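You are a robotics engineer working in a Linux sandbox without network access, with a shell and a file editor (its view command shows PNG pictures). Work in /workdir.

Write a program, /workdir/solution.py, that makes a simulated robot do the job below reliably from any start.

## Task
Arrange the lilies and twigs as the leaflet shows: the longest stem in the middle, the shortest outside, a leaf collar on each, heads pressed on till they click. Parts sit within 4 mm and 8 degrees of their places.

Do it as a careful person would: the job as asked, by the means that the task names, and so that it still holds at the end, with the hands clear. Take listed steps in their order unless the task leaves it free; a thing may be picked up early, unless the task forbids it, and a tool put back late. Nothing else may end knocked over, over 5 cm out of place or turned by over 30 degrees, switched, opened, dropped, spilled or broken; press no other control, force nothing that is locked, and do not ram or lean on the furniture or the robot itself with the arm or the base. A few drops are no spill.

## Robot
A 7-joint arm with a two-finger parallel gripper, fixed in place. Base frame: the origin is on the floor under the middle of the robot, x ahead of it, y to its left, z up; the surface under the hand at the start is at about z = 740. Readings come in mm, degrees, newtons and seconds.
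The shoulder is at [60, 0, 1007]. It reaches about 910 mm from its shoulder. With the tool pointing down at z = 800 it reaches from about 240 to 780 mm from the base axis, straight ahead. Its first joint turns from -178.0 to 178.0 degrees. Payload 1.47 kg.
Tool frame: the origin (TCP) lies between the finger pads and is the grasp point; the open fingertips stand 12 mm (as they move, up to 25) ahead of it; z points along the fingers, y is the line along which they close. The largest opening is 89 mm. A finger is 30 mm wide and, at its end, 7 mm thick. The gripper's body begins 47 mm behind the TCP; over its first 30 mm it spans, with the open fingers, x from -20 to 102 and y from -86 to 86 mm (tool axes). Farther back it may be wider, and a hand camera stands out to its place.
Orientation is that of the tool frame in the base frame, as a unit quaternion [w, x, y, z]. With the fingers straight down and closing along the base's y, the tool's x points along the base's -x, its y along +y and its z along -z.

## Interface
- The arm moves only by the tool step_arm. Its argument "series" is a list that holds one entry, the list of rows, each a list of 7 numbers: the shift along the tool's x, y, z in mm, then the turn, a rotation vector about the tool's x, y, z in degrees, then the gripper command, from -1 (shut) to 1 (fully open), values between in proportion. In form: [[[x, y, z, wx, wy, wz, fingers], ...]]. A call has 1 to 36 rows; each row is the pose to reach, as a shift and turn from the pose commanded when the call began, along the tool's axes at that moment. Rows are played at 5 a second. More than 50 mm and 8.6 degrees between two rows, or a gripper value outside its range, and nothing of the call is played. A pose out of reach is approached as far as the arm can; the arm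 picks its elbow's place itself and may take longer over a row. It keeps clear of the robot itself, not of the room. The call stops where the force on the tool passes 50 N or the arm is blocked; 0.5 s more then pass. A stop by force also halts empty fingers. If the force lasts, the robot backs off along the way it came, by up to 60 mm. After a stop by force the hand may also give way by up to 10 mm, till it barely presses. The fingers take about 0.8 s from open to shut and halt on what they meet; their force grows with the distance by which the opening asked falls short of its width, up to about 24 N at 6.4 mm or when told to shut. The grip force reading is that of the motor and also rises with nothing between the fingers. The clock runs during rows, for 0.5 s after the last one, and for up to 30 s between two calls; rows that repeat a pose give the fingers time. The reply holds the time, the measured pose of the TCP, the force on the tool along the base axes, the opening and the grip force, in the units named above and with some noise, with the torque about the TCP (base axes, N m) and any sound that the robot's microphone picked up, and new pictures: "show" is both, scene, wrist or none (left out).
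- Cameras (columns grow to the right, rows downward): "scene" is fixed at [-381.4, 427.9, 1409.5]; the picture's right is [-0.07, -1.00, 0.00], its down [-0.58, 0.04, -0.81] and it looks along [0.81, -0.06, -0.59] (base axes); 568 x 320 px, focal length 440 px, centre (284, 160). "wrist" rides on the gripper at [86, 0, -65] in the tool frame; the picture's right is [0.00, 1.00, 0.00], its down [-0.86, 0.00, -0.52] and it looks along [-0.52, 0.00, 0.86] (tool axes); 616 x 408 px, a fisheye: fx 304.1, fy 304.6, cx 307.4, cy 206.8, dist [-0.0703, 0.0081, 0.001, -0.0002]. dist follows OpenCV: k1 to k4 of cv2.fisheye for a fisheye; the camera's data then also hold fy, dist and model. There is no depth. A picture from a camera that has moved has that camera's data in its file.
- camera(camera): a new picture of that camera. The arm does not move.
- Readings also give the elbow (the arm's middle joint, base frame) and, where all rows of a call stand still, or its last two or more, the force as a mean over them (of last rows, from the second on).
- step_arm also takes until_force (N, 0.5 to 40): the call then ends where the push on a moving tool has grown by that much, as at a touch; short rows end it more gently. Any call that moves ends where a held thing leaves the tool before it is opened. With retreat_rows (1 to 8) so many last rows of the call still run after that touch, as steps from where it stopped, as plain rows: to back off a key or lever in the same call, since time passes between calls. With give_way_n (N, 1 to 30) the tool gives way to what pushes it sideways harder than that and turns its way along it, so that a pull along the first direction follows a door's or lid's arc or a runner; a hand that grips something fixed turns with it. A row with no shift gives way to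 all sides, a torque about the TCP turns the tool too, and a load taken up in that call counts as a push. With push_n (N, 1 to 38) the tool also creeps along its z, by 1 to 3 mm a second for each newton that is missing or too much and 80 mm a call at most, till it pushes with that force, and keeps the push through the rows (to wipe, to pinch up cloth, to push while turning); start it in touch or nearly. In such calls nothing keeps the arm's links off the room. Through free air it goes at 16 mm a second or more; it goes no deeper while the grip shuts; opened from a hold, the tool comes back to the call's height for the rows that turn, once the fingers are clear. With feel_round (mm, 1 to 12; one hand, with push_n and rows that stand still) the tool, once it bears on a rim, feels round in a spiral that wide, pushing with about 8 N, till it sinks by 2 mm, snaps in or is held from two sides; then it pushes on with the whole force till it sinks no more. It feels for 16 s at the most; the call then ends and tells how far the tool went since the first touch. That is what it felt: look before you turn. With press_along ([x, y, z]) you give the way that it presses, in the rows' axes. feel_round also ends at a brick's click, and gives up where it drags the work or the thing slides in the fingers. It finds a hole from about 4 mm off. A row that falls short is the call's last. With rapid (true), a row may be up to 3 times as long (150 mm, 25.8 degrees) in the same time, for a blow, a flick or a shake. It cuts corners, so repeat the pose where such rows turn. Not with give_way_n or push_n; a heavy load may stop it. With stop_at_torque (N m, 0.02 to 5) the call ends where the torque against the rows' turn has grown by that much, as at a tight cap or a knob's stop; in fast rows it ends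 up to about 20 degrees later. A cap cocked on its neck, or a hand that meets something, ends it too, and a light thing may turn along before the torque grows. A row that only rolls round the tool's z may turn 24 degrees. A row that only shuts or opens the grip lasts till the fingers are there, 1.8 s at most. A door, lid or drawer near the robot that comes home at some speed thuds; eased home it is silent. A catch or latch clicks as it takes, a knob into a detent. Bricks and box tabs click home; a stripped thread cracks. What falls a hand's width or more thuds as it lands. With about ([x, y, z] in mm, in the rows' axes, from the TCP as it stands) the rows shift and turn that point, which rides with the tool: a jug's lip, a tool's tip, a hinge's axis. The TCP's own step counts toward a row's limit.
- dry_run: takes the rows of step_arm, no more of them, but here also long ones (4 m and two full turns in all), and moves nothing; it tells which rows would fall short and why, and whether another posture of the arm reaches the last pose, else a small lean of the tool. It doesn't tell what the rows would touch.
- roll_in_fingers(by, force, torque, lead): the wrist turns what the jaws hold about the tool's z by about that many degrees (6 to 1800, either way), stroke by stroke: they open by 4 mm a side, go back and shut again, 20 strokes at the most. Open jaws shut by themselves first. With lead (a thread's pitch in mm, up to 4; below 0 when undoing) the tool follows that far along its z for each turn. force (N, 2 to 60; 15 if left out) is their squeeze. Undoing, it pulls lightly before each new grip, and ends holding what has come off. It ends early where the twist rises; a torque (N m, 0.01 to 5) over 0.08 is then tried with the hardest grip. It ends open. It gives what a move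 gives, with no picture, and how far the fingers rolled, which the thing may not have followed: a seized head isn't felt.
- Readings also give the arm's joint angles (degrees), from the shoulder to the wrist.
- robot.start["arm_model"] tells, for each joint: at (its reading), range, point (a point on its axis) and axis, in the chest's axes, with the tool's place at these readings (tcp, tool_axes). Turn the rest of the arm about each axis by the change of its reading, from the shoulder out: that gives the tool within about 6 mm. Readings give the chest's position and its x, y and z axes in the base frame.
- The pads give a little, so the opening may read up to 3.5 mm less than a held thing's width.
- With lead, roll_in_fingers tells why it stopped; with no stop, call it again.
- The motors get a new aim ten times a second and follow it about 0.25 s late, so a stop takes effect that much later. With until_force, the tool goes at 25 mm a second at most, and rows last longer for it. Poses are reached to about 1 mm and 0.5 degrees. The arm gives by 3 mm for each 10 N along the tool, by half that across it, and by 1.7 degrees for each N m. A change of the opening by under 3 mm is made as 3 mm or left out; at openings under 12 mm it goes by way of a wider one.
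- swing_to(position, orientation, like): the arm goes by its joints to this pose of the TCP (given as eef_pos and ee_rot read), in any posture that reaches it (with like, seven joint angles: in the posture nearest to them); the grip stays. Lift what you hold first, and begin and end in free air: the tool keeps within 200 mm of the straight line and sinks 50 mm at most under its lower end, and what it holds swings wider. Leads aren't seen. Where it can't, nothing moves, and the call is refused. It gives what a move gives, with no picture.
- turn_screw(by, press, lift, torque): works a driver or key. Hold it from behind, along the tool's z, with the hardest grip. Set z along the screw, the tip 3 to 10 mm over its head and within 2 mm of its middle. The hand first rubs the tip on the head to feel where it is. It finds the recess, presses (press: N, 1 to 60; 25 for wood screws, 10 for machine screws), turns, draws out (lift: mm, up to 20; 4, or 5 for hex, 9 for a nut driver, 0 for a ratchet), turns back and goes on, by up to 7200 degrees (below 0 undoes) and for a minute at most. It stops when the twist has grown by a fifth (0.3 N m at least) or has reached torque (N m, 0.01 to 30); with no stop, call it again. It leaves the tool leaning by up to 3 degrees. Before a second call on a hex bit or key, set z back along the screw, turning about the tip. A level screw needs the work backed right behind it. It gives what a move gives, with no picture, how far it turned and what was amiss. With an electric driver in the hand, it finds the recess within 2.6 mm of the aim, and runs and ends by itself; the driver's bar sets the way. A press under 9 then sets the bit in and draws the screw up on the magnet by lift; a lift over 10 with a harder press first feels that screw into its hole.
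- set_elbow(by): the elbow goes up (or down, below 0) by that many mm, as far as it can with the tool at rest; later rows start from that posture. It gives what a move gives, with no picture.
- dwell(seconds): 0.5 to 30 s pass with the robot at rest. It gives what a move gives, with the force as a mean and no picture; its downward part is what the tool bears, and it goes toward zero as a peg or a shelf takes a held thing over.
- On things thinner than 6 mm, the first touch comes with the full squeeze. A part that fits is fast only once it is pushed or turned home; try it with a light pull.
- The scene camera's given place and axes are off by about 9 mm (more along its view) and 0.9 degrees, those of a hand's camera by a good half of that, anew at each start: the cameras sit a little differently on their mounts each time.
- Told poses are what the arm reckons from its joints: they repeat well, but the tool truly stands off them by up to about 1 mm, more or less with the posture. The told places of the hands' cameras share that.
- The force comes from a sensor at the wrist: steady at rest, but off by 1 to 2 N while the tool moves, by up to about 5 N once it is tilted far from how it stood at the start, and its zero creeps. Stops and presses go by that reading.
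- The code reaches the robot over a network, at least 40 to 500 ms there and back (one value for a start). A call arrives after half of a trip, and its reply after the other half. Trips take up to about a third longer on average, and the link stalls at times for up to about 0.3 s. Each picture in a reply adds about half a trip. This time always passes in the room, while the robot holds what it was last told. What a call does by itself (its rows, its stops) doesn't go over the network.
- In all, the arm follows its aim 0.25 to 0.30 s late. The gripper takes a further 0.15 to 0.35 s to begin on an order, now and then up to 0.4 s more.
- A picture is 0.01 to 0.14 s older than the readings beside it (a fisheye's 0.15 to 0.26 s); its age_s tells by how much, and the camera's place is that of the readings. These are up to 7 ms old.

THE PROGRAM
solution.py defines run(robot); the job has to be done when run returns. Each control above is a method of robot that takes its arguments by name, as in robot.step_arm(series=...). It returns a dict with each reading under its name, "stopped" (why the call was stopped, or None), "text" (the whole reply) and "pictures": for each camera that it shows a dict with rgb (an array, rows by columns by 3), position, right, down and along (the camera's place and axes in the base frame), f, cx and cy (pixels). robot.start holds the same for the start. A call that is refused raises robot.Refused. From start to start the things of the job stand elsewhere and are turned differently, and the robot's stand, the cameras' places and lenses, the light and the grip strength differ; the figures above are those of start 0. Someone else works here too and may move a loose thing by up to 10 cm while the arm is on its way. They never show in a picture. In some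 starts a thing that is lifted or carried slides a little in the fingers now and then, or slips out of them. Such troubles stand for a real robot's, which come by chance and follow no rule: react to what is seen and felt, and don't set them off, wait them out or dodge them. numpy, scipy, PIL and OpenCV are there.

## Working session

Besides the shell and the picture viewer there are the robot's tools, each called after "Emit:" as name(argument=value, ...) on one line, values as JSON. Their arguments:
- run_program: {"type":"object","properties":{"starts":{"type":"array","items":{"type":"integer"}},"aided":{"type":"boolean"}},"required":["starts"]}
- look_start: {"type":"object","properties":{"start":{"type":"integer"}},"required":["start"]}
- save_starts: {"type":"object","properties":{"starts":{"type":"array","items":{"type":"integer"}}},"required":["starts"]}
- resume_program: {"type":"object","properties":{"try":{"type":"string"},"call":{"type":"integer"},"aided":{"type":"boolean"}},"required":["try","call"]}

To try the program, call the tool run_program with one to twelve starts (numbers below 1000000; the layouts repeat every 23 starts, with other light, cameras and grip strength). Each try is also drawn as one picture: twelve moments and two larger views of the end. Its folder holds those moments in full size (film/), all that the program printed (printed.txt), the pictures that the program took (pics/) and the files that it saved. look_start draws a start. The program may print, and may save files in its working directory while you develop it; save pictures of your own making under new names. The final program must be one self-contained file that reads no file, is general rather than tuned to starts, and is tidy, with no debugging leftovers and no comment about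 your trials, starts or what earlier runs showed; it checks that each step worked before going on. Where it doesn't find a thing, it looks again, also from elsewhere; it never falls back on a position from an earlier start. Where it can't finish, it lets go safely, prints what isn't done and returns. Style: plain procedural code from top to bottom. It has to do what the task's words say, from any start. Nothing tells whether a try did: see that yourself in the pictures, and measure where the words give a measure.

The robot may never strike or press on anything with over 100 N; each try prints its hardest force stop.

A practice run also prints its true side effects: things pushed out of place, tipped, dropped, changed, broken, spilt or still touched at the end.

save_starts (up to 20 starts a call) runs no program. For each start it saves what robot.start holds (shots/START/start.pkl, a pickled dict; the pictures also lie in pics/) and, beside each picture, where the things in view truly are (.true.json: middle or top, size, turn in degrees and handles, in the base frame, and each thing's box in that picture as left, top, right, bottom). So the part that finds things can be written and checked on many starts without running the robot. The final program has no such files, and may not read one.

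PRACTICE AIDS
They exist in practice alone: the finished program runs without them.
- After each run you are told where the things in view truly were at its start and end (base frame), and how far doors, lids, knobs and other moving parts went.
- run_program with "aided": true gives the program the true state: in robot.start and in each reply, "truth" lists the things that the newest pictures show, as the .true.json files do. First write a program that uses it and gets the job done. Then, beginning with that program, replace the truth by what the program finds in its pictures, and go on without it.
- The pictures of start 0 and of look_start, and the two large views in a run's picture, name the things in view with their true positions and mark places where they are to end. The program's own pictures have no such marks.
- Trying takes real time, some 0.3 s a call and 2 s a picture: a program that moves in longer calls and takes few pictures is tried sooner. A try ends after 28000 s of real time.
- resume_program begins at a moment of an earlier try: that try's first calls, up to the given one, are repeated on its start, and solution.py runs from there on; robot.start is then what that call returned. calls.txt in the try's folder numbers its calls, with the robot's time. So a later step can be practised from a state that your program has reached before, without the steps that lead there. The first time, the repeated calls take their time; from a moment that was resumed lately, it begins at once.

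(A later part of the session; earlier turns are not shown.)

```bash
cd /workdir && cat src/p2*.py src/p3*.py
```

```text
# ---------------------------------------------------------------- pictures

def chroma(rgb):
    """Log ratios of red and of blue to green, and the brightness."""
    light = cv2.GaussianBlur(rgb.astype(np.float32), (0, 0), 0.6) + 5
    red, green, blue = np.moveaxis(np.log(light), -1, 0)
    return red - green, blue - green, light.mean(-1)


def colour_cast(pictures):
    """How the camera tints white, judged by the blue table top, the bluest large thing in view."""
    u, v, light = np.hstack([np.array(chroma(picture["rgb"]))[:, :250:3, 60:-60:3].reshape(3, -1)
                             for picture in pictures])
    u, v = u[light > 50], v[light > 50]
    top = v - u > np.percentile(v - u, 75)
    return np.median(u[top]) + 0.12, np.median(v[top]) - 0.13


def matte(rgb, core):
    """A map of pure pixels, widened by the share that the mixed pixels round them have of it."""
    weight = cv2.GaussianBlur(core ** 2, (0, 0), 1.3)[..., None] + 1e-4
    pure = cv2.GaussianBlur(rgb * core[..., None] ** 2, (0, 0), 1.3) / weight
    near = cv2.dilate(core, cv2.getStructuringElement(cv2.MORPH_ELLIPSE, (5, 5)))
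    off = norm(rgb - pure, axis=-1) * (near > 0.05)
    return np.maximum(core, ramp(near, 0.2, 0.7) * ramp(off / (cv2.dilate(off, np.ones((5, 5))) + 1), 0.8, 0.1))


def colour_maps(rgb, cast):
    """For each colour class, how much each pixel belongs to it, from 0 to 255."""
    u, v, light = chroma(rgb)
    u, v, rgb = u - cast[0], v - cast[1], rgb.astype(np.float32)
    warm = u - v
    around = cv2.morphologyEx(light, cv2.MORPH_CLOSE, np.ones((27, 27)))
    maps = np.empty((10,) + u.shape, np.float32)
    maps[TABLE] = ramp(-warm, 0.05, 0.15) * ramp(u, -0.3, -0.23)
    maps[THING] = 1 - maps[TABLE]
    near_green = cv2.dilate(ramp(np.minimum(-u, -v), 0.03, 0.14), np.ones((5, 5)))
    maps[GREEN] = ramp(-1.5 * u - v, 0.12, 0.5) * near_green
    maps[PLANT] = matte(rgb, ramp(np.minimum(0.07 - u, -0.16 - v), 0, 0.12))
    maps[WHITE] = (ramp(warm, -0.19, -0.08) * ramp(warm, 0.32, 0.17) * ramp(v, -0.3, -0.18)
                   * ramp(light / np.median(light), 0.35, 0.55))
    maps[YELLOW] = matte(rgb, ramp(-v, 0.45, 0.65) * ramp(u, -0.15, 0))
    maps[BRASS] = ramp(-v, 0.22, 0.45) * ramp(u, -0.08, 0.04)
    maps[WOOD] = ramp(warm, 0.04, 0.22) * ramp(v, -0.65, -0.5) * ramp(u, -0.05, 0.03)
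    maps[BARK] = ramp(light / around, 0.85, 0.55) * ramp(u, -0.08, 0.04)
    maps[LIGHT] = ramp(light / np.median(light), 0.3, 1.6)
    return np.round(255 * maps).astype(np.uint8)


def to_pixels(lens, points):
    """Pixel columns and rows of points given in the camera's frame."""
    x, y, z = np.moveaxis(np.asarray(points, np.float32), -1, 0)
    r = np.hypot(x, y) + 1e-6
    angle = np.minimum(np.arctan2(r, z), 1.5)
    k, a2 = [float(c) for c in lens["dist"]], angle * angle
    scale = angle * (1 + a2 * (k[0] + a2 * (k[1] + a2 * (k[2] + a2 * k[3])))) / r
    return (float(lens["f"]) * x * scale + float(lens["cx"]),
            float(lens["fy"]) * y * scale + float(lens["cy"]))


def to_rays(lens, pixels):
    """Directions of the fisheye's pixels in the camera's frame."""
    flat = (pixels - [lens["cx"], lens["cy"]]) / [lens["f"], lens["fy"]]
    bent = angle = norm(flat, axis=1)
    for _ in range(10):
        angle = bent / np.polyval([*lens["dist"][::-1], 1], angle * angle)
    return np.column_stack([unit(flat) * np.sin(angle)[:, None], np.cos(angle)])


def told_eye(picture):
    axes = np.column_stack([picture["right"], picture["down"], picture["along"]])
    return pose_of(picture["position"], Rotation.from_matrix(axes).as_matrix())


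def eye_of(view):
    return view.told @ S.mount


def blank_out(view, hulls):
    """The view with the convex hulls of these point sets (base frame) marked as unknown."""
    mask = np.zeros(view.known.shape, np.uint8)
    for points in hulls:
        pixels = np.stack(to_pixels(view.lens, apply(inv(eye_of(view)), points)), -1)
        cv2.fillConvexPoly(mask, cv2.convexHull(np.round(pixels).astype(np.int32)), 1)
    hidden = cv2.dilate(mask, np.ones((5, 5))) > 0
    return Record(**{**vars(view), "known": np.where(hidden, np.float32(np.nan), view.known)})


def hand_view(picture, gap):
    """A picture of the hand's camera as colour maps.

    known is 1 where they tell of the room, and NaN at the picture's rim and on the hand itself."""
    maps = colour_maps(picture["rgb"], S.cast)
    known = np.ones(maps.shape[1:], np.float32)
    row, column = np.indices(known.shape)
    known[np.hypot(column - picture["cx"], row - picture["cy"]) > 0.48 * known.shape[1]] = np.nan
    known[[0, -1]] = known[:, [0, -1]] = np.nan
    view = Record(lens=picture, told=told_eye(picture), maps=maps, known=known)
    view.tool = view.told @ inv(S.camera)
    low, high = hand_boxes(gap)
    return blank_out(view, [apply(view.tool, box_points(a, b))
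                            for a, b in zip(low[:-CAMERA_BOXES], high[:-CAMERA_BOXES])])


def pixel_values(image, column, row):
    return np.vstack([cv2.remap(image, column[k:k + 30000], row[k:k + 30000], cv2.INTER_LINEAR,
                                borderMode=cv2.BORDER_REPLICATE) for k in range(0, len(row), 30000)])


def sample(view, points, colours):
    """How much the view shows these colours at points (m, n, 3) of the camera's frame."""
    height, width = view.known.shape
    column, row = to_pixels(view.lens, points)
    values = pixel_values(view.maps.reshape(-1, width), column, row + height * np.float32(colours))
    return values * pixel_values(view.known, column, row) / 255


def seen_colour(views, points, colours, unseen=0.0):
    """The mean over the views, nearer ones counting more, at points (m, n, 3) of the base frame."""
    total = weight = 0
    for view in views:
        local = apply(inv(eye_of(view)).astype(np.float32), points.astype(np.float32))
        value = sample(view, local, colours)
        near = np.where(np.isnan(value), 0, (400 / norm(local, axis=-1)) ** 3)
        total, weight = total + near * np.nan_to_num(value), weight + near
    return (total + 0.02 * unseen) / (weight + 0.02)


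def calibrate(pictures):
    """How the hand's camera truly sits, from features that several of its pictures share."""
    sift, matcher = cv2.SIFT_create(contrastThreshold=0.02), cv2.BFMatcher()
    features = []
    for picture in pictures:
        keys, codes = sift.detectAndCompute(cv2.cvtColor(picture["rgb"], cv2.COLOR_RGB2GRAY), None)
        features.append((np.array([key.pt for key in keys]) - 0.25, codes))
    told, matches = np.array([told_eye(picture) for picture in pictures]), []
    for i, j in zip(*np.triu_indices(len(pictures), 1)):
        for best, second in matcher.knnMatch(features[i][1], features[j][1], k=2):
            a, b = features[i][0][best.queryIdx], features[j][0][best.trainIdx]
            if best.distance < 0.7 * second.distance and norm(a - b) > 5:
                matches.append((i, j, *a, *b))
    matches = np.array(matches)
    first, second = matches[:, :2].astype(int).T
    rays = to_rays(pictures[0], matches[:, 2:4]), to_rays(pictures[0], matches[:, 4:])

    def misses(error):
        eyes = told @ shift(*error[:3]) @ turn(*error[3:])
        a, b = [np.einsum("nij,nj->ni", eyes[k, :3, :3], r) for k, r in zip((first, second), rays)]
        base = eyes[second, :3, 3] - eyes[first, :3, 3]
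        na, nb = np.cross(base, a), np.cross(base, b)
        miss = pictures[0]["f"] * (na * b).sum(1) / np.sqrt((na ** 2 + nb ** 2).sum(1) + 1e-6)
        return np.r_[miss, error / [50, 50, 50, 5, 5, 5]]

    error = np.zeros(6)
    for scale in (3, 1, 0.3):
        error = least_squares(misses, error, loss="cauchy", f_scale=scale).x
    return shift(*error[:3]) @ turn(*error[3:])


# ---------------------------------------------------------------- fitting shapes to pictures

def tube_outline(tube, eye):
    """Points on the outline of a body of revolution seen from the eye, and their normals."""
    frame, h0, r0, h1, r1, colour, ends = tube
    x, y, z = apply(inv(frame), [eye])[0]
    reach, slope = np.hypot(x, y) + 1e-6, (r1 - r0) / (h1 - h0)
    share = np.linspace(0.06, 0.94, max(2, int(np.sqrt(h1 - h0) * 1.3)))
    h, r = np.tile(h0 + share * (h1 - h0), 2), np.tile(r0 + share * (r1 - r0), 2)
    graze = np.degrees(np.arccos(np.clip((r + slope * (z - h)) / reach, -1, 1)))
    angle, lift = graze * np.repeat([1, -1], len(share)), np.full(len(h), -slope)
    for end in ends:
        he, re, sign = (h1, r1, 1) if end else (h0, r0, -1)
        half = np.linspace(-70, 70, 7) + (180 if (z - he) * sign > 0 else 0)
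        h, r = np.r_[h, np.full(7, he)], np.r_[r, np.full(7, re)]
        angle, lift = np.r_[angle, half], np.r_[lift, sign * np.abs(cos(half))]
    angle = angle + np.degrees(np.arctan2(y, x))
    return (apply(frame, vectors(r * cos(angle), r * sin(angle), h)),
            vectors(cos(angle), sin(angle), lift) @ frame[:3, :3].T, colour)


def own_colours(shape, eye, points):
    """The colour that the shape itself shows at these points, seen from the eye; TABLE beside it."""
    sight = shape.middle * UP - eye
    across = np.linalg.svd(sight[None])[2][1:].T

    def pixels(p):
        flat = (p - eye) @ across * (sight @ sight / ((p - eye) @ sight))[:, None]
        return np.clip(np.round(3 * flat + 160), 0, 319).astype(np.int32)

    canvas = np.full((320, 320), TABLE, np.uint8)
    corners = np.split(pixels(np.vstack([patch for patch, _ in shape.patches])),
                       np.cumsum([len(patch) for patch, _ in shape.patches]))
    for k in np.argsort(-norm([patch.mean(0) - eye for patch, _ in shape.patches], axis=1)):
        cv2.fillConvexPoly(canvas, cv2.convexHull(corners[k]), shape.patches[k][1])
    return canvas.T[tuple(pixels(points).T)]


def outline(shape, eye, band=None):
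    """Pairs of points just inside and just outside the shape's outline, seen from the eye.

    Gives the inner and outer points, their colours, and which of them lie on the round body."""
    pieces = [tube_outline(tube, eye) for tube in shape.tubes]
    on_body = sum(len(piece[0]) for piece in pieces) if hasattr(shape, "balls") else 0
    pieces += shape.rims
    if hasattr(shape, "sides"):
        edge, out, colour = shape.sides
        far = ((eye - edge) * out).sum(1, keepdims=True) < 0
        pieces.append((edge + far * shape.size[2] * UP, out, colour))
    if hasattr(shape, "buds"):
        buds = shape.buds[(unit(eye - shape.buds) * unit(shape.buds * [1, 1, 0])).sum(1) > -0.1]
        for out in (UP, -UP, unit(np.cross(buds, UP)), unit(np.cross(UP, buds))):
            pieces.append((buds + out * [2.6, 2.6, 4.8], out + 0 * buds, WHITE))
    points, out = [np.vstack([piece[k] for piece in pieces]) for k in (0, 1)]
    colours = np.concatenate([np.full(len(piece[0]), piece[2]) for piece in pieces])
    sight = unit(points - eye)
    out = unit(out - sight * (out * sight).sum(1, keepdims=True))
    fine = np.minimum(norm(points - eye, axis=1, keepdims=True) / 250, shape.band)
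    bands = [band] if band else [fine, shape.band]
    offsets, points = np.vstack([out * b for b in bands]), np.vstack([points] * len(bands))
    pairs = (points - offsets, points + offsets, np.tile(colours, len(bands)),
             np.tile(np.arange(len(colours)) < on_body, len(bands)))
    if not hasattr(shape, "patches"):
        return pairs
    inside, outside = own_colours(shape, eye, np.vstack(pairs[:2])).reshape(2, -1)
    return [values[(inside == pairs[2]) & (outside == TABLE)] for values in pairs]


def contrast(shape, view, poses, unspun, about, band=None):
    """For each pose, how well the outline parts the colours, pair by pair; NaN where unseen."""
    to_eye = inv(eye_of(view))
    inner, outer, colours, on_body = outline(shape, inv(to_eye @ about)[:3, 3], band)
    result = np.empty((len(poses), len(colours)), np.float32)
    for chosen, frames in ((on_body, unspun), (~on_body, poses)):
        if chosen.any():
            frames = (to_eye @ frames).astype(np.float32)
            a, b = [sample(view, apply(frames, p[chosen].astype(np.float32)), colours[chosen])
                    for p in (inner, outer)]
            result[:, chosen] = a - 0.85 * b
    return result


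def match(shape, pose, views):
    """How well the shape shows at this pose, from 0 to 1, and the share of it that is in view."""
    values = np.concatenate([[np.nan]] + [contrast(shape, view, pose[None], pose[None], pose)[0]
                                          for view in views])
    seen = ~np.isnan(values)
    return values[seen].sum() / (seen.sum() + 1), seen.mean()


def fit(shape, pose, views, spread, rounds=16, band=None, pivot=None, trust=0.0005):
    """The pose nearby at which the shape fits the views best, by an evolving cloud of trials.

    spread gives the uncertainty along and about the pivot's x, y and z; zero holds that fixed."""
    if not views:
        return pose
    random, spread = np.random.default_rng(0), np.array(spread, float)
    pivot = shift(z=shape.middle) if pivot is None else pivot
    mean, cover = np.zeros(6), np.eye(6)
    rank = np.log(20.5) - np.log(np.arange(1, 21))
    rank /= rank.sum()

    def poses_at(steps):
        x, y, z, a, b, c = (steps * spread).T
        unspun = pose @ pivot @ shift(x, y, z) @ turn(a, b) @ inv(pivot)
        return unspun @ turn(z=c), unspun

    for _ in range(rounds):
        steps = mean + random.standard_normal((120, 6)) @ np.linalg.cholesky(cover).T
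        steps[0] = mean
        poses, unspun = poses_at(steps)
        unspun = unspun @ turn(z=mean[5] * spread[5])
        values = np.hstack([contrast(shape, view, poses, unspun, poses[0], band) for view in views])
        usual = np.nansum(values) / (np.isfinite(values).sum() + 1)
        score = np.nansum(values - usual, 1) / (np.isfinite(values[0]).sum() + 10)
        score -= trust * (steps ** 2).sum(1)
        best = steps[np.argsort(-score)[:20]] - mean
        cover = 0.3 * cover + 0.7 * (best.T * rank) @ best + 1e-6 * np.eye(6)
        mean = mean + rank @ best
    return poses_at(mean)[0]


def best_views(views, point, count):
    """The views that show the point, the nearest first."""
    shown = [(norm(eye_of(view)[:3, 3] - point), k) for k, view in enumerate(views)
             if not np.isnan(sample(view, apply(inv(eye_of(view)), [[point]]), [TABLE])[0, 0])]
    return [views[k] for _, k in sorted(shown)[:count]]


# ---------------------------------------------------------------- the hand and what is in its way

FULL_GAP = 88.8
CAMERA_BOXES = 3


def fingertip(gap):
    """How far the fingertips stand ahead of the TCP at this opening."""
    return np.interp(gap, [0, 20, 40, 56, 70, 80, 88.8], [24.4, 24.1, 22.5, 20.3, 17.3, 14.3, 11])


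def hand_boxes(gap):
    """The low and high corners of boxes that fill the hand; the camera's boxes come last."""
    tip, side = fingertip(gap), gap / 2
    finger = [(-15, side, tip - 15, 15, side + 6.5, tip),
              (-15, side, tip - 37, 15, side + 11.5, tip - 15),
              (-15, side + 2, tip - 52, 15, side + 20, tip - 36),
              (-16, 8, -47, 16, min(side + 34, 70), tip - 48),
              (-16, 8, -80, 16, min(side + 48, 86), -40)]
    boxes = finger + [(x0, -y1, z0, x1, -y0, z1) for x0, y0, z0, x1, y1, z1 in finger]
    boxes += [(-21, -50, -75, 21, 50, -47), (-26, -51, -172, 26, 49, -70),
              (-38, -30, -150, 38, 30, -95), (-55, -17, -118, -20, 17, -80),
              (76, -13, -88, 103, 13, -58), (55, -10, -112, 98, 10, -80),
              (26, -8, -128, 68, 8, -98)]
    boxes = np.array(boxes, np.float32)
    return boxes[:, :3], boxes[:, 3:]


def box_points(low, high):
    """The corners of a box and the middles of its edges and faces."""
    return vectors(*combinations(*np.linspace(low, high, 3).T))


def moved_balls(pose, balls, grow=0.0):
    return np.column_stack([apply(pose, balls[:, :3]), balls[:, 3] + grow])


@cache
def fixture_balls(name):
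    """Spheres along a fixture's upper edges and in its pegs or sockets."""
    x0, y0, x1, y1 = FOOTPRINTS[name]
    top = HEIGHTS[name] - 2
    corners = vectors([x0, x1, x1, x0, x0], [y0, y0, y1, y1, y0], top)
    if name == "leaflet":
        corners = vectors([x0, x0, x1, x1], [0, 0.6 * top, 0.6 * top, 0], [0, top, top, 0])
    edges = np.vstack([np.linspace(a, b, int(norm(b - a) / 10))
                       for a, b in zip(corners, corners[1:])])
    balls = [np.column_stack([edges, np.full(len(edges), 2)])]
    if name == "board":
        balls.append(np.column_stack([PEGS, np.full(len(PEGS), 4.5)]))
    if name == "stand":
        balls += [moved_balls(socket, balls_along([(8, 8.5), (21, 8.5)])) for socket in SOCKETS]
    return np.vstack(balls)


def obstacles(target=None):
    """Spheres for all that stands on the table, with a margin round all but the target."""
    balls = [moved_balls(pose, fixture_balls(name)) for name, pose in S.fixtures.items()]
    balls += [moved_balls(place_of(part), SHAPES[part.kind].balls, 1.5)
              for part in S.parts if part is not target]
    return np.vstack([np.zeros((0, 4))] + balls)


def solid_distance(points):
    """About how far the points are from the table, the fixtures' bodies and the walls."""
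    distance = np.minimum(points[..., 2] - S.floor, depth_in(S.outline, points, walls_only=True))
    for name, pose in S.fixtures.items():
        x, y, z = np.moveaxis(apply(inv(pose).astype(points.dtype), points), -1, 0)
        x0, y0, x1, y1 = FOOTPRINTS[name]
        front = (0.6 * z - y) / 1.17 - 5 if name == "leaflet" else y0 - y
        beside = np.maximum(np.maximum(x0 - x, x - x1), np.maximum(front, y - y1)) - 1.5
        distance = np.minimum(distance, np.maximum(beside, z - HEIGHTS[name]))
    return distance


def ball_distance(poses, gap, balls):
    """For each pose of the tool, how far the hand is from the nearest of the spheres."""
    centres = apply(poses, [[30, 0, -62]])[:, 0]
    balls = balls[cKDTree(centres).query(balls[:, :3])[0] < 200]
    local = apply(inv(poses).astype(np.float32), balls[:, :3].astype(np.float32))
    low, high = hand_boxes(gap)
    pose, ball = np.nonzero((np.abs(local - [30, 0, -62]) < [125, 135, 140]).all(-1))
    outside = np.abs(local[pose, ball][:, None] - (low + high) / 2) - (high - low) / 2
    distance = np.full(len(poses), 45.0)
    np.minimum.at(distance, pose, norm(np.maximum(outside, 0), axis=-1).min(1) - balls[ball, 3])
    return distance


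def spheres_distance(centres, radii, balls):
    """For each set of spheres (m, n, 3), how far it is from the solids and from other spheres."""
    distance = solid_distance(centres) - radii
    if len(balls):
        reach, nearest = cKDTree(balls[:, :3]).query(centres)
        distance = np.minimum(distance, reach - balls[nearest, 3] - radii)
    return distance.min(-1)


def hand_distance(poses, gap):
    """For each pose of the tool, how far the hand is from the solids."""
    points = np.vstack([box_points(*box) for box in zip(*hand_boxes(gap))]).astype(np.float32)
    return solid_distance(apply(poses.astype(np.float32), points)).min(-1)


def load_distance(poses, load, balls):
    """For each pose of the tool, how far the part in it is from everything else."""
    held = moved_balls(load.in_hand, SHAPES[load.kind].balls)
    return spheres_distance(apply(poses, held[:, :3]), held[:, 3], balls)


def clearance(poses, gap=None):
    """For each pose of the tool, how far the hand and what it holds are from everything else."""
    balls, gap = obstacles(), S.gap if gap is None else gap
    distance = np.minimum(ball_distance(poses, gap, balls), hand_distance(poses, gap))
    return np.minimum(distance, load_distance(poses, S.load, balls)) if S.load else distance


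def line(a, b, pitch=8):
    """Poses close together on the straight way from a to b."""
    distance, angle = apart(a, b)
    return between(a, b, np.linspace(0, 1, int((distance + 3 * angle) / pitch) + 2))


# ---------------------------------------------------------------- the arm's postures

def arm_model(start):
    model = start["arm_model"]
    chest = pose_of(start["chest position"], np.transpose(start["chest axes"]))
    axes = unit(np.array(model["axis"]) @ chest[:3, :3].T)
    tool = chest @ pose_of(model["tcp"], np.transpose(model["tool_axes"]))
    tool[:3, :3] = Rotation.from_matrix(tool[:3, :3]).as_matrix()
    return Record(at=np.array(model["at"]), limits=np.transpose(model["range"]), axes=axes,
                  points=apply(chest, model["point"]), tool=tool,
                  crosses=np.cross(np.eye(3), axes[:, None]))


def forward(joints):
    """For postures (n, 7): the tool's poses, and a point on each joint's axis and its direction."""
    angles = (joints - S.arm.at)[..., None, None]
    spins = np.eye(3) + sin(angles) * S.arm.crosses + (1 - cos(angles)) * (S.arm.crosses @ S.arm.crosses)
    spin, offset, points, axes = np.eye(3)[None], np.zeros((len(joints), 3)), [], []
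    for k, point in enumerate(S.arm.points):
        points.append(spin @ point + offset)
        spin = spin @ spins[:, k]
        axes.append(spin @ S.arm.axes[k])
        offset = points[-1] - spin @ point
    return pose_of(offset, spin) @ S.arm.tool, np.stack(points, 1), np.stack(axes, 1)


def reach_left(poses):
    """How much farther from the shoulder the wrist could go, at these poses of the tool."""
    shoulder, elbow, wrist = S.arm.points[[1, 3, 5]]
    x, y, z = apply(inv(poses), [shoulder])[:, 0].T
    wx, wy, wz = apply(inv(S.arm.tool), [wrist])[0]
    span = norm(elbow - shoulder) + norm(wrist - elbow)
    return span - 3 - np.hypot(np.hypot(x, y) - np.hypot(wx, wy), z - wz)


def solve(poses, joints, rounds, margin=7):
    """The postures near the given ones that reach the poses, and whether each does."""
    low, high = S.arm.limits + [[margin], [-margin]]
    joints = np.broadcast_to(joints, (len(poses), 7))
    for _ in range(rounds):
        tools, points, axes = forward(joints)
        error = np.hstack([poses[:, :3, 3] - tools[:, :3, 3], 200 * np.radians(
            rotation_vector(poses[:, :3, :3] @ tools[:, :3, :3].transpose(0, 2, 1)))])
        effect = np.concatenate([np.cross(axes, tools[:, None, :3, 3] - points), 200 * axes], 2)
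        for _ in range(2):
            change = (effect @ np.linalg.solve(effect.transpose(0, 2, 1) @ effect + 100 * np.eye(6),
                                               error[..., None]))[..., 0]
            stuck = ((joints <= low) & (change < 0)) | ((joints >= high) & (change > 0))
            effect = effect * ~stuck[..., None]
        change = np.degrees(change)
        change *= np.minimum(1, 25 / (np.abs(change).max(1, keepdims=True) + 1e-9))
        joints = np.clip(joints + change, low, high)
    return joints, norm(error, axis=1) < 0.5


def arm_distance(joints):
    """For each posture, how far the arm's links are from everything on the table.

    The forearm ends in a plate that holds the wrist from one side."""
    tools, points, axes = forward(joints)
    flange, back, plate = points[:, 6], tools[:, :3, 2], points[:, 5] - 45 * axes[:, 5]
    links = [(flange - 25 * back, flange - 97 * back, 3), (flange - 97 * back, points[:, 5], 3),
             (points[:, 5], points[:, 3], 9), (plate, plate - 120 * axes[:, 4], 4)]
    centres = np.concatenate([np.linspace(*link, axis=1) for link in links], 1)
    return spheres_distance(centres, np.repeat([46, 52, 55, 50], [3, 3, 9, 4]), obstacles())


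def strain(joints):
    """How awkward postures are: twisted, stretched, folded back or near a joint's limit."""
    margin = np.minimum(joints - S.arm.limits[0], S.arm.limits[1] - joints)
    easy = np.clip(joints, [-97, -38, -180, 50, -110, -15, -180], [97, 180, 180, 135, 110, 180, 180])
    return (np.abs(joints) @ [0, 0, 0.2, 0, 0.1, 0, 0.03] + 2.5 * np.maximum(0, 28 - margin).sum(1)
            + np.abs(joints - easy) @ [1, 2, 0, 1.5, 1, 1.5, 0])


def best_postures(stops):
    """For each series of poses (m, k, 4, 4): a posture at its first pose from which the others are
    reached in turn, and its cost; the cost is infinite where there is none."""
    twist, wrist = combinations([0, -45, 45], np.arange(4))
    seeds = np.zeros((len(stops), len(twist), 7)) + [0, 10, 0, 85, 0, 0, 0]
    seeds[..., 0] = bearing(stops[:, :1, :3, 3].reshape(-1, 1, 3) - S.arm.points[0]) - 0.5 * twist
    seeds[..., 2], seeds[..., 4:6] = twist, np.array([(0, 75), (80, 70), (-80, 70), (0, -10)])[wrist]
    seeds, stops = seeds.reshape(-1, 7), np.repeat(stops, len(twist), 0)
    seeds[:, 6] = bearing((inv(forward(seeds)[0]) @ stops[:, 0])[:, :3, 0])
    first, reached = solve(stops[:, 0], seeds, 25)
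    cost, joints = np.where(reached, 0.0, np.inf), first.copy()
    for k in range(stops.shape[1]):
        live = np.isfinite(cost)
        if live.any():
            after, reached = solve(stops[live, k], joints[live], 8)
            room = arm_distance(after)
            fine = reached & (np.abs(after - joints[live]).max(1) < 45) & (room > 3)
            effort = strain(after) + np.maximum(0, 25 - room)
            cost[live] = np.maximum(cost[live], np.where(fine, effort, np.inf))
            joints[live] = after
    best = cost.reshape(-1, len(twist)).argmin(1) + np.arange(0, len(cost), len(twist))
    return first[best], cost[best]
```

```bash
cd /workdir && cat src/p4*.py
```

```text
# ---------------------------------------------------------------- finding things

GOOD_MATCH = {"collar": 0.52, **dict.fromkeys(HEADS, 0.42), **dict.fromkeys(RODS, 0.38)}
SURE_MATCH = {**GOOD_MATCH, "collar": 0.7}    # a collar looks much the same when upside down
FAIR_MATCH, POOR_MATCH = 0.32, 0.19


def level_grid(centre, radius, pitch, height):
    steps = np.arange(-radius, radius + 1, pitch)
    return vectors(centre[0] + steps[None], centre[1] + steps[:, None], height)


def in_rectangle(points, rectangle, margin=0):
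    x0, y0, x1, y1 = np.add(rectangle, [-margin, -margin, margin, margin])
    x, y = points[..., 0], points[..., 1]
    return (x > x0) & (x < x1) & (y > y0) & (y < y1)


def over_fixture(name, points, margin=0):
    return in_rectangle(apply(inv(S.fixtures[name]), points), FOOTPRINTS[name], margin)


def depth_in(polygon, points, walls_only=False):
    """How far inside a convex polygon the points lie, seen from above.

    Only edges that the robot stands well inside of can have a wall along them."""
    inward = unit((np.roll(polygon, -1, 0) - polygon)[:, ::-1] * [-1, 1])
    base = -(inward * polygon).sum(1)
    chosen = base > (300 if walls_only else -np.inf)
    return (points[..., :2] @ inward[chosen].T + base[chosen]).min(-1, initial=1000)


def hull_of(points):
    hull = cv2.convexHull(np.ascontiguousarray(points[:, :2], np.float32))
    return cv2.approxPolyDP(hull, 8, True)[:, 0].astype(float)


def find_table(views):
    """The outline of the table top."""
    grid = level_grid((400, 0), 1200, 10, S.table)
    top = (seen_colour(views, grid, TABLE) > 0.7) & (norm(grid[..., :2], axis=-1) > 170)
    top = cv2.morphologyEx(top.astype(np.uint8), cv2.MORPH_OPEN, np.ones((3, 3)))
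    count, labels = cv2.connectedComponents(cv2.dilate(top, np.ones((11, 11))))
    if count < 2:
        raise Trouble("the table was not seen")
    return hull_of(grid[(labels == np.bincount(labels[top > 0]).argmax()) & (top > 0)])


def support_height(points, margin=0):
    """The height of what lies under these points."""
    height = np.full(points.shape[:-1], float(S.table))
    for name in set(S.fixtures) - {"leaflet"}:
        height[over_fixture(name, points, margin)] = S.table + HEIGHTS[name]
    return height


def find_fixture(name, views, centre, radius):
    """The pose of the board, the rack, the stand or the leaflet, or None."""
    colour, rise, box = {"board": (WOOD, 12, FOOTPRINTS[name]), "rack": (WOOD, 30, FOOTPRINTS[name]),
                         "stand": (THING, 30, FOOTPRINTS[name]),
                         "leaflet": (THING, 0, (-210, 0, 210, 70))}[name]
    grid = level_grid(centre, radius + 240, 6, S.table + rise)
    shown = seen_colour(views, grid, colour, unseen=0.4) - 0.4
    shown[depth_in(S.outline, grid) < 10] = -0.2
    for other in set(S.fixtures) - {name}:
        shown[over_fixture(other, grid, 8)] = -0.2
    cells, best = level_grid((0, 0), 240, 6, 0), (-np.inf, None)
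    for yaw in range(0, 360 if name == "leaflet" else 180, 5):
        local = apply(turn(z=-yaw), cells)
        inside = in_rectangle(local, box)
        band = in_rectangle(local, box, 24) & ~inside
        if name == "leaflet":
            band &= local[..., 1] < box[3]
        score = cv2.filter2D(shown, -1, inside / inside.sum() - band / band.sum())[40:-40, 40:-40]
        if score.max() > best[0]:
            x, y, _ = grid[40:-40, 40:-40].reshape(-1, 3)[score.argmax()]
            best = score.max(), shift(x, y, S.table) @ turn(z=yaw)
    views = best_views(views, best[1][:3, 3], 6)
    if not views:
        return None
    poses = [fit(SHAPES[name], best[1] @ turn(z=flip), views, (5, 5, 0, 0, 0, 2))
             for flip in ((0, 180) if name in ("stand", "board") else (0,))]
    scores = np.array([match(SHAPES[name], pose, views)[0] for pose in poses])
    if scores.max() < 0.4:
        return None
    if name == "board":
        pegs = PEGS[:, None] + vectors(*combinations([-2, 0, 2], [-2, 0, 2], [-2]))
        scores = [np.median(seen_colour(views, apply(pose, pegs), BARK).max(1)) for pose in poses]
    return poses[np.argmax(scores)]


def place_of(part):
    """The pose of a part; one that is in place rides with the stand."""
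    return part.pose if part.step is None else S.fixtures["stand"] @ part.pose


def carry(parts, change):
    for part in parts:
        part.pose = change @ part.pose


def middle_of(part):
    return point_of(place_of(part), z=SHAPES[part.kind].middle)


def hull_points(kind, pose):
    balls = SHAPES[kind].balls
    return apply(pose, (balls[:, None, :3] + balls[:, None, 3:] * np.vstack(
        [np.eye(3), -np.eye(3)])).reshape(-1, 3))


def without(views, parts):
    """The views with these parts marked as unknown."""
    return [blank_out(view, [hull_points(part.kind, place_of(part)) for part in parts])
            for view in views]


def pieces_of(kind, pose):
    """Convex point sets that together cover a part closely, each with its colour."""
    if kind in RODS:
        return [(hull_points(kind, pose), BARK if kind == "twig" else GREEN)]
    return [(apply(pose, patch), GREEN if colour == PLANT else colour)
            for patch, colour in SHAPES[kind].patches]


def unconfused(views, part):
    """The views with what of other parts hides this one, or has its colour, marked as unknown."""
    colours, middle = {colour for _, colour in pieces_of(part.kind, np.eye(4))}, middle_of(part)
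    pieces = [piece for other in all_but(part) for piece in pieces_of(other.kind, place_of(other))]

    def confusing(eye):
        return [points for points, colour in pieces if apply(inv(eye), points)[:, 2].min() > 0 and (
            colour in colours or norm(points - eye[:3, 3], axis=1).min() < norm(middle - eye[:3, 3]))]

    return [blank_out(view, confusing(eye_of(view))) for view in views]


def all_but(part):
    return [other for other in S.parts if other is not part]


def can_rest(kind, pose):
    """Whether a part could lie like this: on something, and not sunk into it."""
    balls = moved_balls(pose, SHAPES[kind].balls)
    height = (balls[:, 2] - balls[:, 3] - support_height(balls[:, :3])).min()
    standing = shape_at(kind, pose) is not SHAPES[kind]
    return standing or -8 < height < (100 if over_fixture("stand", balls[:, :3], 30).any() else 20)


def settled(kind, pose):
    """A lying rod or head as it would rest on what is under it; a head rests on two petals."""
    shape = SHAPES[kind]
    if kind in HEADS:
        pose = pose @ turn(z=bearing(pose[2, :3]) % 60 - 30)
    balls = moved_balls(pose, shape.balls)
    along = shape.balls[:, 2] - shape.middle
    axis = point_of(pose, z=shape.middle)[2] + along * pose[2, 2]
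    needed = support_height(balls[:, :3]) + balls[:, 3] + axis - balls[:, 2]
    slopes = np.linspace(-0.4, 0.4, 161)
    heights = (needed - np.outer(slopes, along)).max(1)
    x, y, _ = middle = point_of(pose, z=shape.middle)
    tip = np.degrees(np.arcsin(slopes[heights.argmin()]) - np.arcsin(pose[2, 2]))
    return (shift(x, y, heights.min()) @ turn(*(tip * unit(np.cross(pose[:3, 2], UP))))
            @ pose_of(-middle) @ pose)


def refit_lying(kind, pose, views):
    """Fits a lying rod or head again from how it would rest, if the views agree with that."""
    shape, rest = SHAPES[kind], settled(kind, pose)
    if kind in HEADS:
        rest, slack = fit(shape, rest, views, (1.5, 1.5, 1, 2, 2, 4), 12), 0.015
    elif apart(pose @ shift(z=shape.middle), rest @ shift(z=shape.middle))[0] < 4:
        level = shift(z=shape.middle) @ turn(z=bearing(rest[2, :3]))
        rest, slack = fit(shape, rest, views, (0, 1.5, 1.5, 1.5, 0, 0), 8, pivot=level), 0.06
    else:
        return pose
    return rest if match(shape, rest, views)[0] > match(shape, pose, views)[0] - slack else pose


def refit(kind, pose, views, spread=3.0, lean=6.0):
    """The pose of a part that is roughly known, and how well it matches there.

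    A lying twig looks much the same when shifted by one bud, so those shifts are tried too."""
    shape, slide, lying = shape_at(kind, pose), 1, abs(pose[2, 2]) < 0.4
    if shape is not SHAPES[kind] and over_fixture("rack", pose[None, :3, 3])[0]:
        x, y, _ = point_of(pose, z=shape.middle + 15)
        pose = shift(x, y, S.table + HEIGHTS["rack"] - RACK_DEPTH) @ turn(z=bearing(pose[:3, 0]))
        slide, lean = 0, 0.6
    elif kind in RODS:
        lean /= 3
    if spread > 1.5:
        spin = 0 if kind in RODS else 12
        pose = fit(shape, pose, views, (spread, spread, spread * slide, lean, lean, spin), 7, band=3)
        spread, lean = 1.5, lean / 2 if slide else lean
    spreads = (spread, spread, spread * slide, lean, lean, 0 if kind in STEM_LENGTH else 8)
    results = []
    for pose in pose @ shift(z=[0, -16.7, 16.7] if kind == "twig" and lying else [0]):
        if kind == "twig":
            pose = max(pose @ turn(z=np.arange(0, 360, 15)), key=lambda p: match(shape, p, views)[0])
        pose = fit(shape, pose, views, spreads, 12, trust=0.0005 if slide else 0.003)
        if lying and kind != "collar":
            pose = refit_lying(kind, pose, views)
        results.append((pose, match(shape, pose, views)[0]))
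    return max(results, key=lambda result: result[1])


def resting_axes(kind, upright):
    """The ways in which a part may be turned where it rests."""
    if kind in RODS and upright:
        return np.eye(4)[None]
    if kind in RODS:
        yaw, tilt = combinations(np.arange(0, 360, 5), [78, 90, 102])
        return turn(z=yaw) @ turn(y=tilt)
    if kind == "collar" and upright:
        return turn(z=np.arange(0, 180, 15))
    if kind == "collar":
        yaw, roll, tilt = combinations(np.arange(0, 360, 20), [-18, 0, 18], [85, 172])
        return turn(z=yaw) @ turn(y=roll) @ turn(x=tilt)
    yaw, tilt = combinations(np.arange(0, 360, 15), [60, 76])
    axes = np.vstack([turn(z=yaw) @ turn(y=tilt), turn(x=[0, 180])])
    return np.vstack([axes, axes @ turn(z=30)])


def identify(kind, upright, colour, spot, views):
    """The best pose for a part of this kind that shows this colour at this spot, and its match."""
    shape, steps = shape_at(kind, resting_axes(kind, upright)[0]), np.arange(-2, 3)
    if kind in RODS:
        along = [RACK_DEPTH + 35] if upright else np.arange(0, 2 * shape.middle, 5)
        offsets = shift(*combinations([-2, 0, 2], [-2, 0, 2], along))
    elif colour == GREEN:
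        offsets = shift(*combinations(2.5 * steps, 2.5 * steps, 8 + 2.5 * steps))
    else:
        offsets = shift(*combinations(4 * steps, 4 * steps, 44 + 4 * steps))
    trials = []
    for rest in pose_of(spot) @ resting_axes(kind, upright):
        poses = rest @ inv(offsets)
        about = poses[len(poses) // 2]
        score = sum(np.nansum(contrast(shape, view, poses, poses, about, 2.5) - 0.25, 1)
                    for view in views[:4])
        trials.append((score.max(), poses[score.argmax()]))
    trials.sort(key=lambda trial: -trial[0])
    return max((refit(kind, pose, views) for _, pose in trials[:2]), key=lambda result: result[1])


def stem_kind(spot, views):
    """Which of the stems stands at this spot over the rack, by the height at which green ends."""
    def step_at_top(kind):
        top = S.table + HEIGHTS["rack"] - RACK_DEPTH + STEM_LENGTH[kind]
        points = vectors(spot[0], spot[1], top + np.array([[-15, -10, -5, 7, 11, 15]]))
        return sum(np.nan_to_num(sample(view, apply(inv(eye_of(view)), points), [GREEN] * 6)
                                 @ [1, 1, 1, -1, -1, -1])[0] for view in views)
    return max(STEM_LENGTH, key=step_at_top)


def loose_parts(kind):
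    return [part for part in S.parts if part.step is None and part.kind == kind]


def lose(part):
    S.parts.remove(part)
    S.last_seen.append((part.kind, middle_of(part)))


def missing(kind):
    known = S.parts + [S.load] * bool(S.load)
    return sum(step[0] == kind for step in STEPS) - sum(part.kind == kind for part in known)


# What is searched for, the plainest first: kinds, upright, colour, heights, and the blob's size.
SEARCHES = [(("twig",), True, BARK, (12, 25, 35, 52, 68), 1.5),
            (tuple(STEM_LENGTH), True, GREEN, (12, 25, 35, 45, 58), 1.5),
            (("yellow",), False, YELLOW, (18, 30, 46), 10), (("white",), False, WHITE, (18, 30, 46), 10),
            (("collar",), True, GREEN, (8,), 3), (("white",), False, GREEN, (8,), 3),
            (("collar",), False, GREEN, (8,), 3), (("collar",), False, GREEN, (21,), 3),
            (("twig",), False, BARK, (5,), 1.5),
            *[((kind,), False, GREEN, (4,), 1.5) for kind in STEM_LENGTH]]


def blobs(views, grid, wanted, colour, rises, size):
    """How much a blob of this colour and size stands out over each cell, and at what height."""
    shown = np.zeros(grid.shape[:2] + (len(rises),), np.float32)
    cells = cv2.dilate(wanted.astype(np.uint8), np.ones((25, 25))) > 0
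    shown[cells] = seen_colour(views, grid[cells][:, None] + np.outer(rises, UP), colour)
    if colour in (WHITE, YELLOW):
        shown = cv2.morphologyEx(shown, cv2.MORPH_CLOSE, np.ones((7, 7)))
    shown = cv2.GaussianBlur(shown, (0, 0), size / 3) - cv2.GaussianBlur(shown, (0, 0), 8 + size / 3)
    shown = shown.reshape(grid.shape[:2] + (-1,)) * wanted[..., None]
    if colour in (WHITE, YELLOW):
        return shown.max(-1), np.array(rises)[shown.argmax(-1)]
    return shown.mean(-1), np.full(wanted.shape, rises[len(rises) // 2])


def find_parts(views, centre, radius):
    """Searches the views round this place for all parts whose whereabouts are not known."""
    grid = level_grid(centre, radius + 40, 3, 0)
    grid[..., 2] = support_height(grid)
    wanted = (depth_in(S.outline, grid) > -10) & (norm((grid - centre)[..., :2], axis=-1) < radius)
    wanted &= ~over_fixture("leaflet", grid) & (norm(grid[..., :2], axis=-1) < 980)
    views, doubtful = without(views, S.parts), []
    for kinds, upright, colour, rises, size in SEARCHES:
        cells = wanted & over_fixture("rack", grid) if upright and kinds[0] in RODS else wanted
        if not any(map(missing, kinds)) or not cells.any():
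            continue
        shown, height = blobs(views, grid, cells, colour, rises, size)
        failures = 0
        while any(map(missing, kinds)) and shown.max() > 0.25 and failures < 6:
            cell = np.unravel_index(shown.argmax(), shown.shape)
            spot = grid[cell] + height[cell] * UP
            shown[norm(grid - grid[cell], axis=-1) < 10 + 2 * size] = 0
            near = best_views(views, spot, 5)
            if not near or seen_colour(views, spot + size * np.eye(3)[None], colour).max() < 0.3:
                continue
            kind = stem_kind(spot, best_views(views, spot, 8)) if len(kinds) > 1 else kinds[0]
            pose, score = identify(kind, upright, colour, spot, near)
            log('  found', kind, upright, spot, '%.2f' % score, pose[:3, 2])  #D
            score *= can_rest(kind, pose) and match(shape_at(kind, pose), pose, near)[1] > 0.25
            part = Record(kind=kind, pose=pose, step=None, failures=0, tried=[], score=score)
            if score > SURE_MATCH[kind] and missing(kind):
                S.parts.append(part)
                views = without(views, [part])
            else:
                doubtful.append(part)
                failures += 1 if score < GOOD_MATCH[kind] else 0.5
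    for part in sorted(doubtful, key=lambda part: -part.score):
        score, seen = match(shape_at(part.kind, part.pose), part.pose, best_views(views, middle_of(part), 5))
        if missing(part.kind) and min(score, part.score) > FAIR_MATCH and seen > 0.3:
            S.parts.append(part)
            views = without(views, [part])
```

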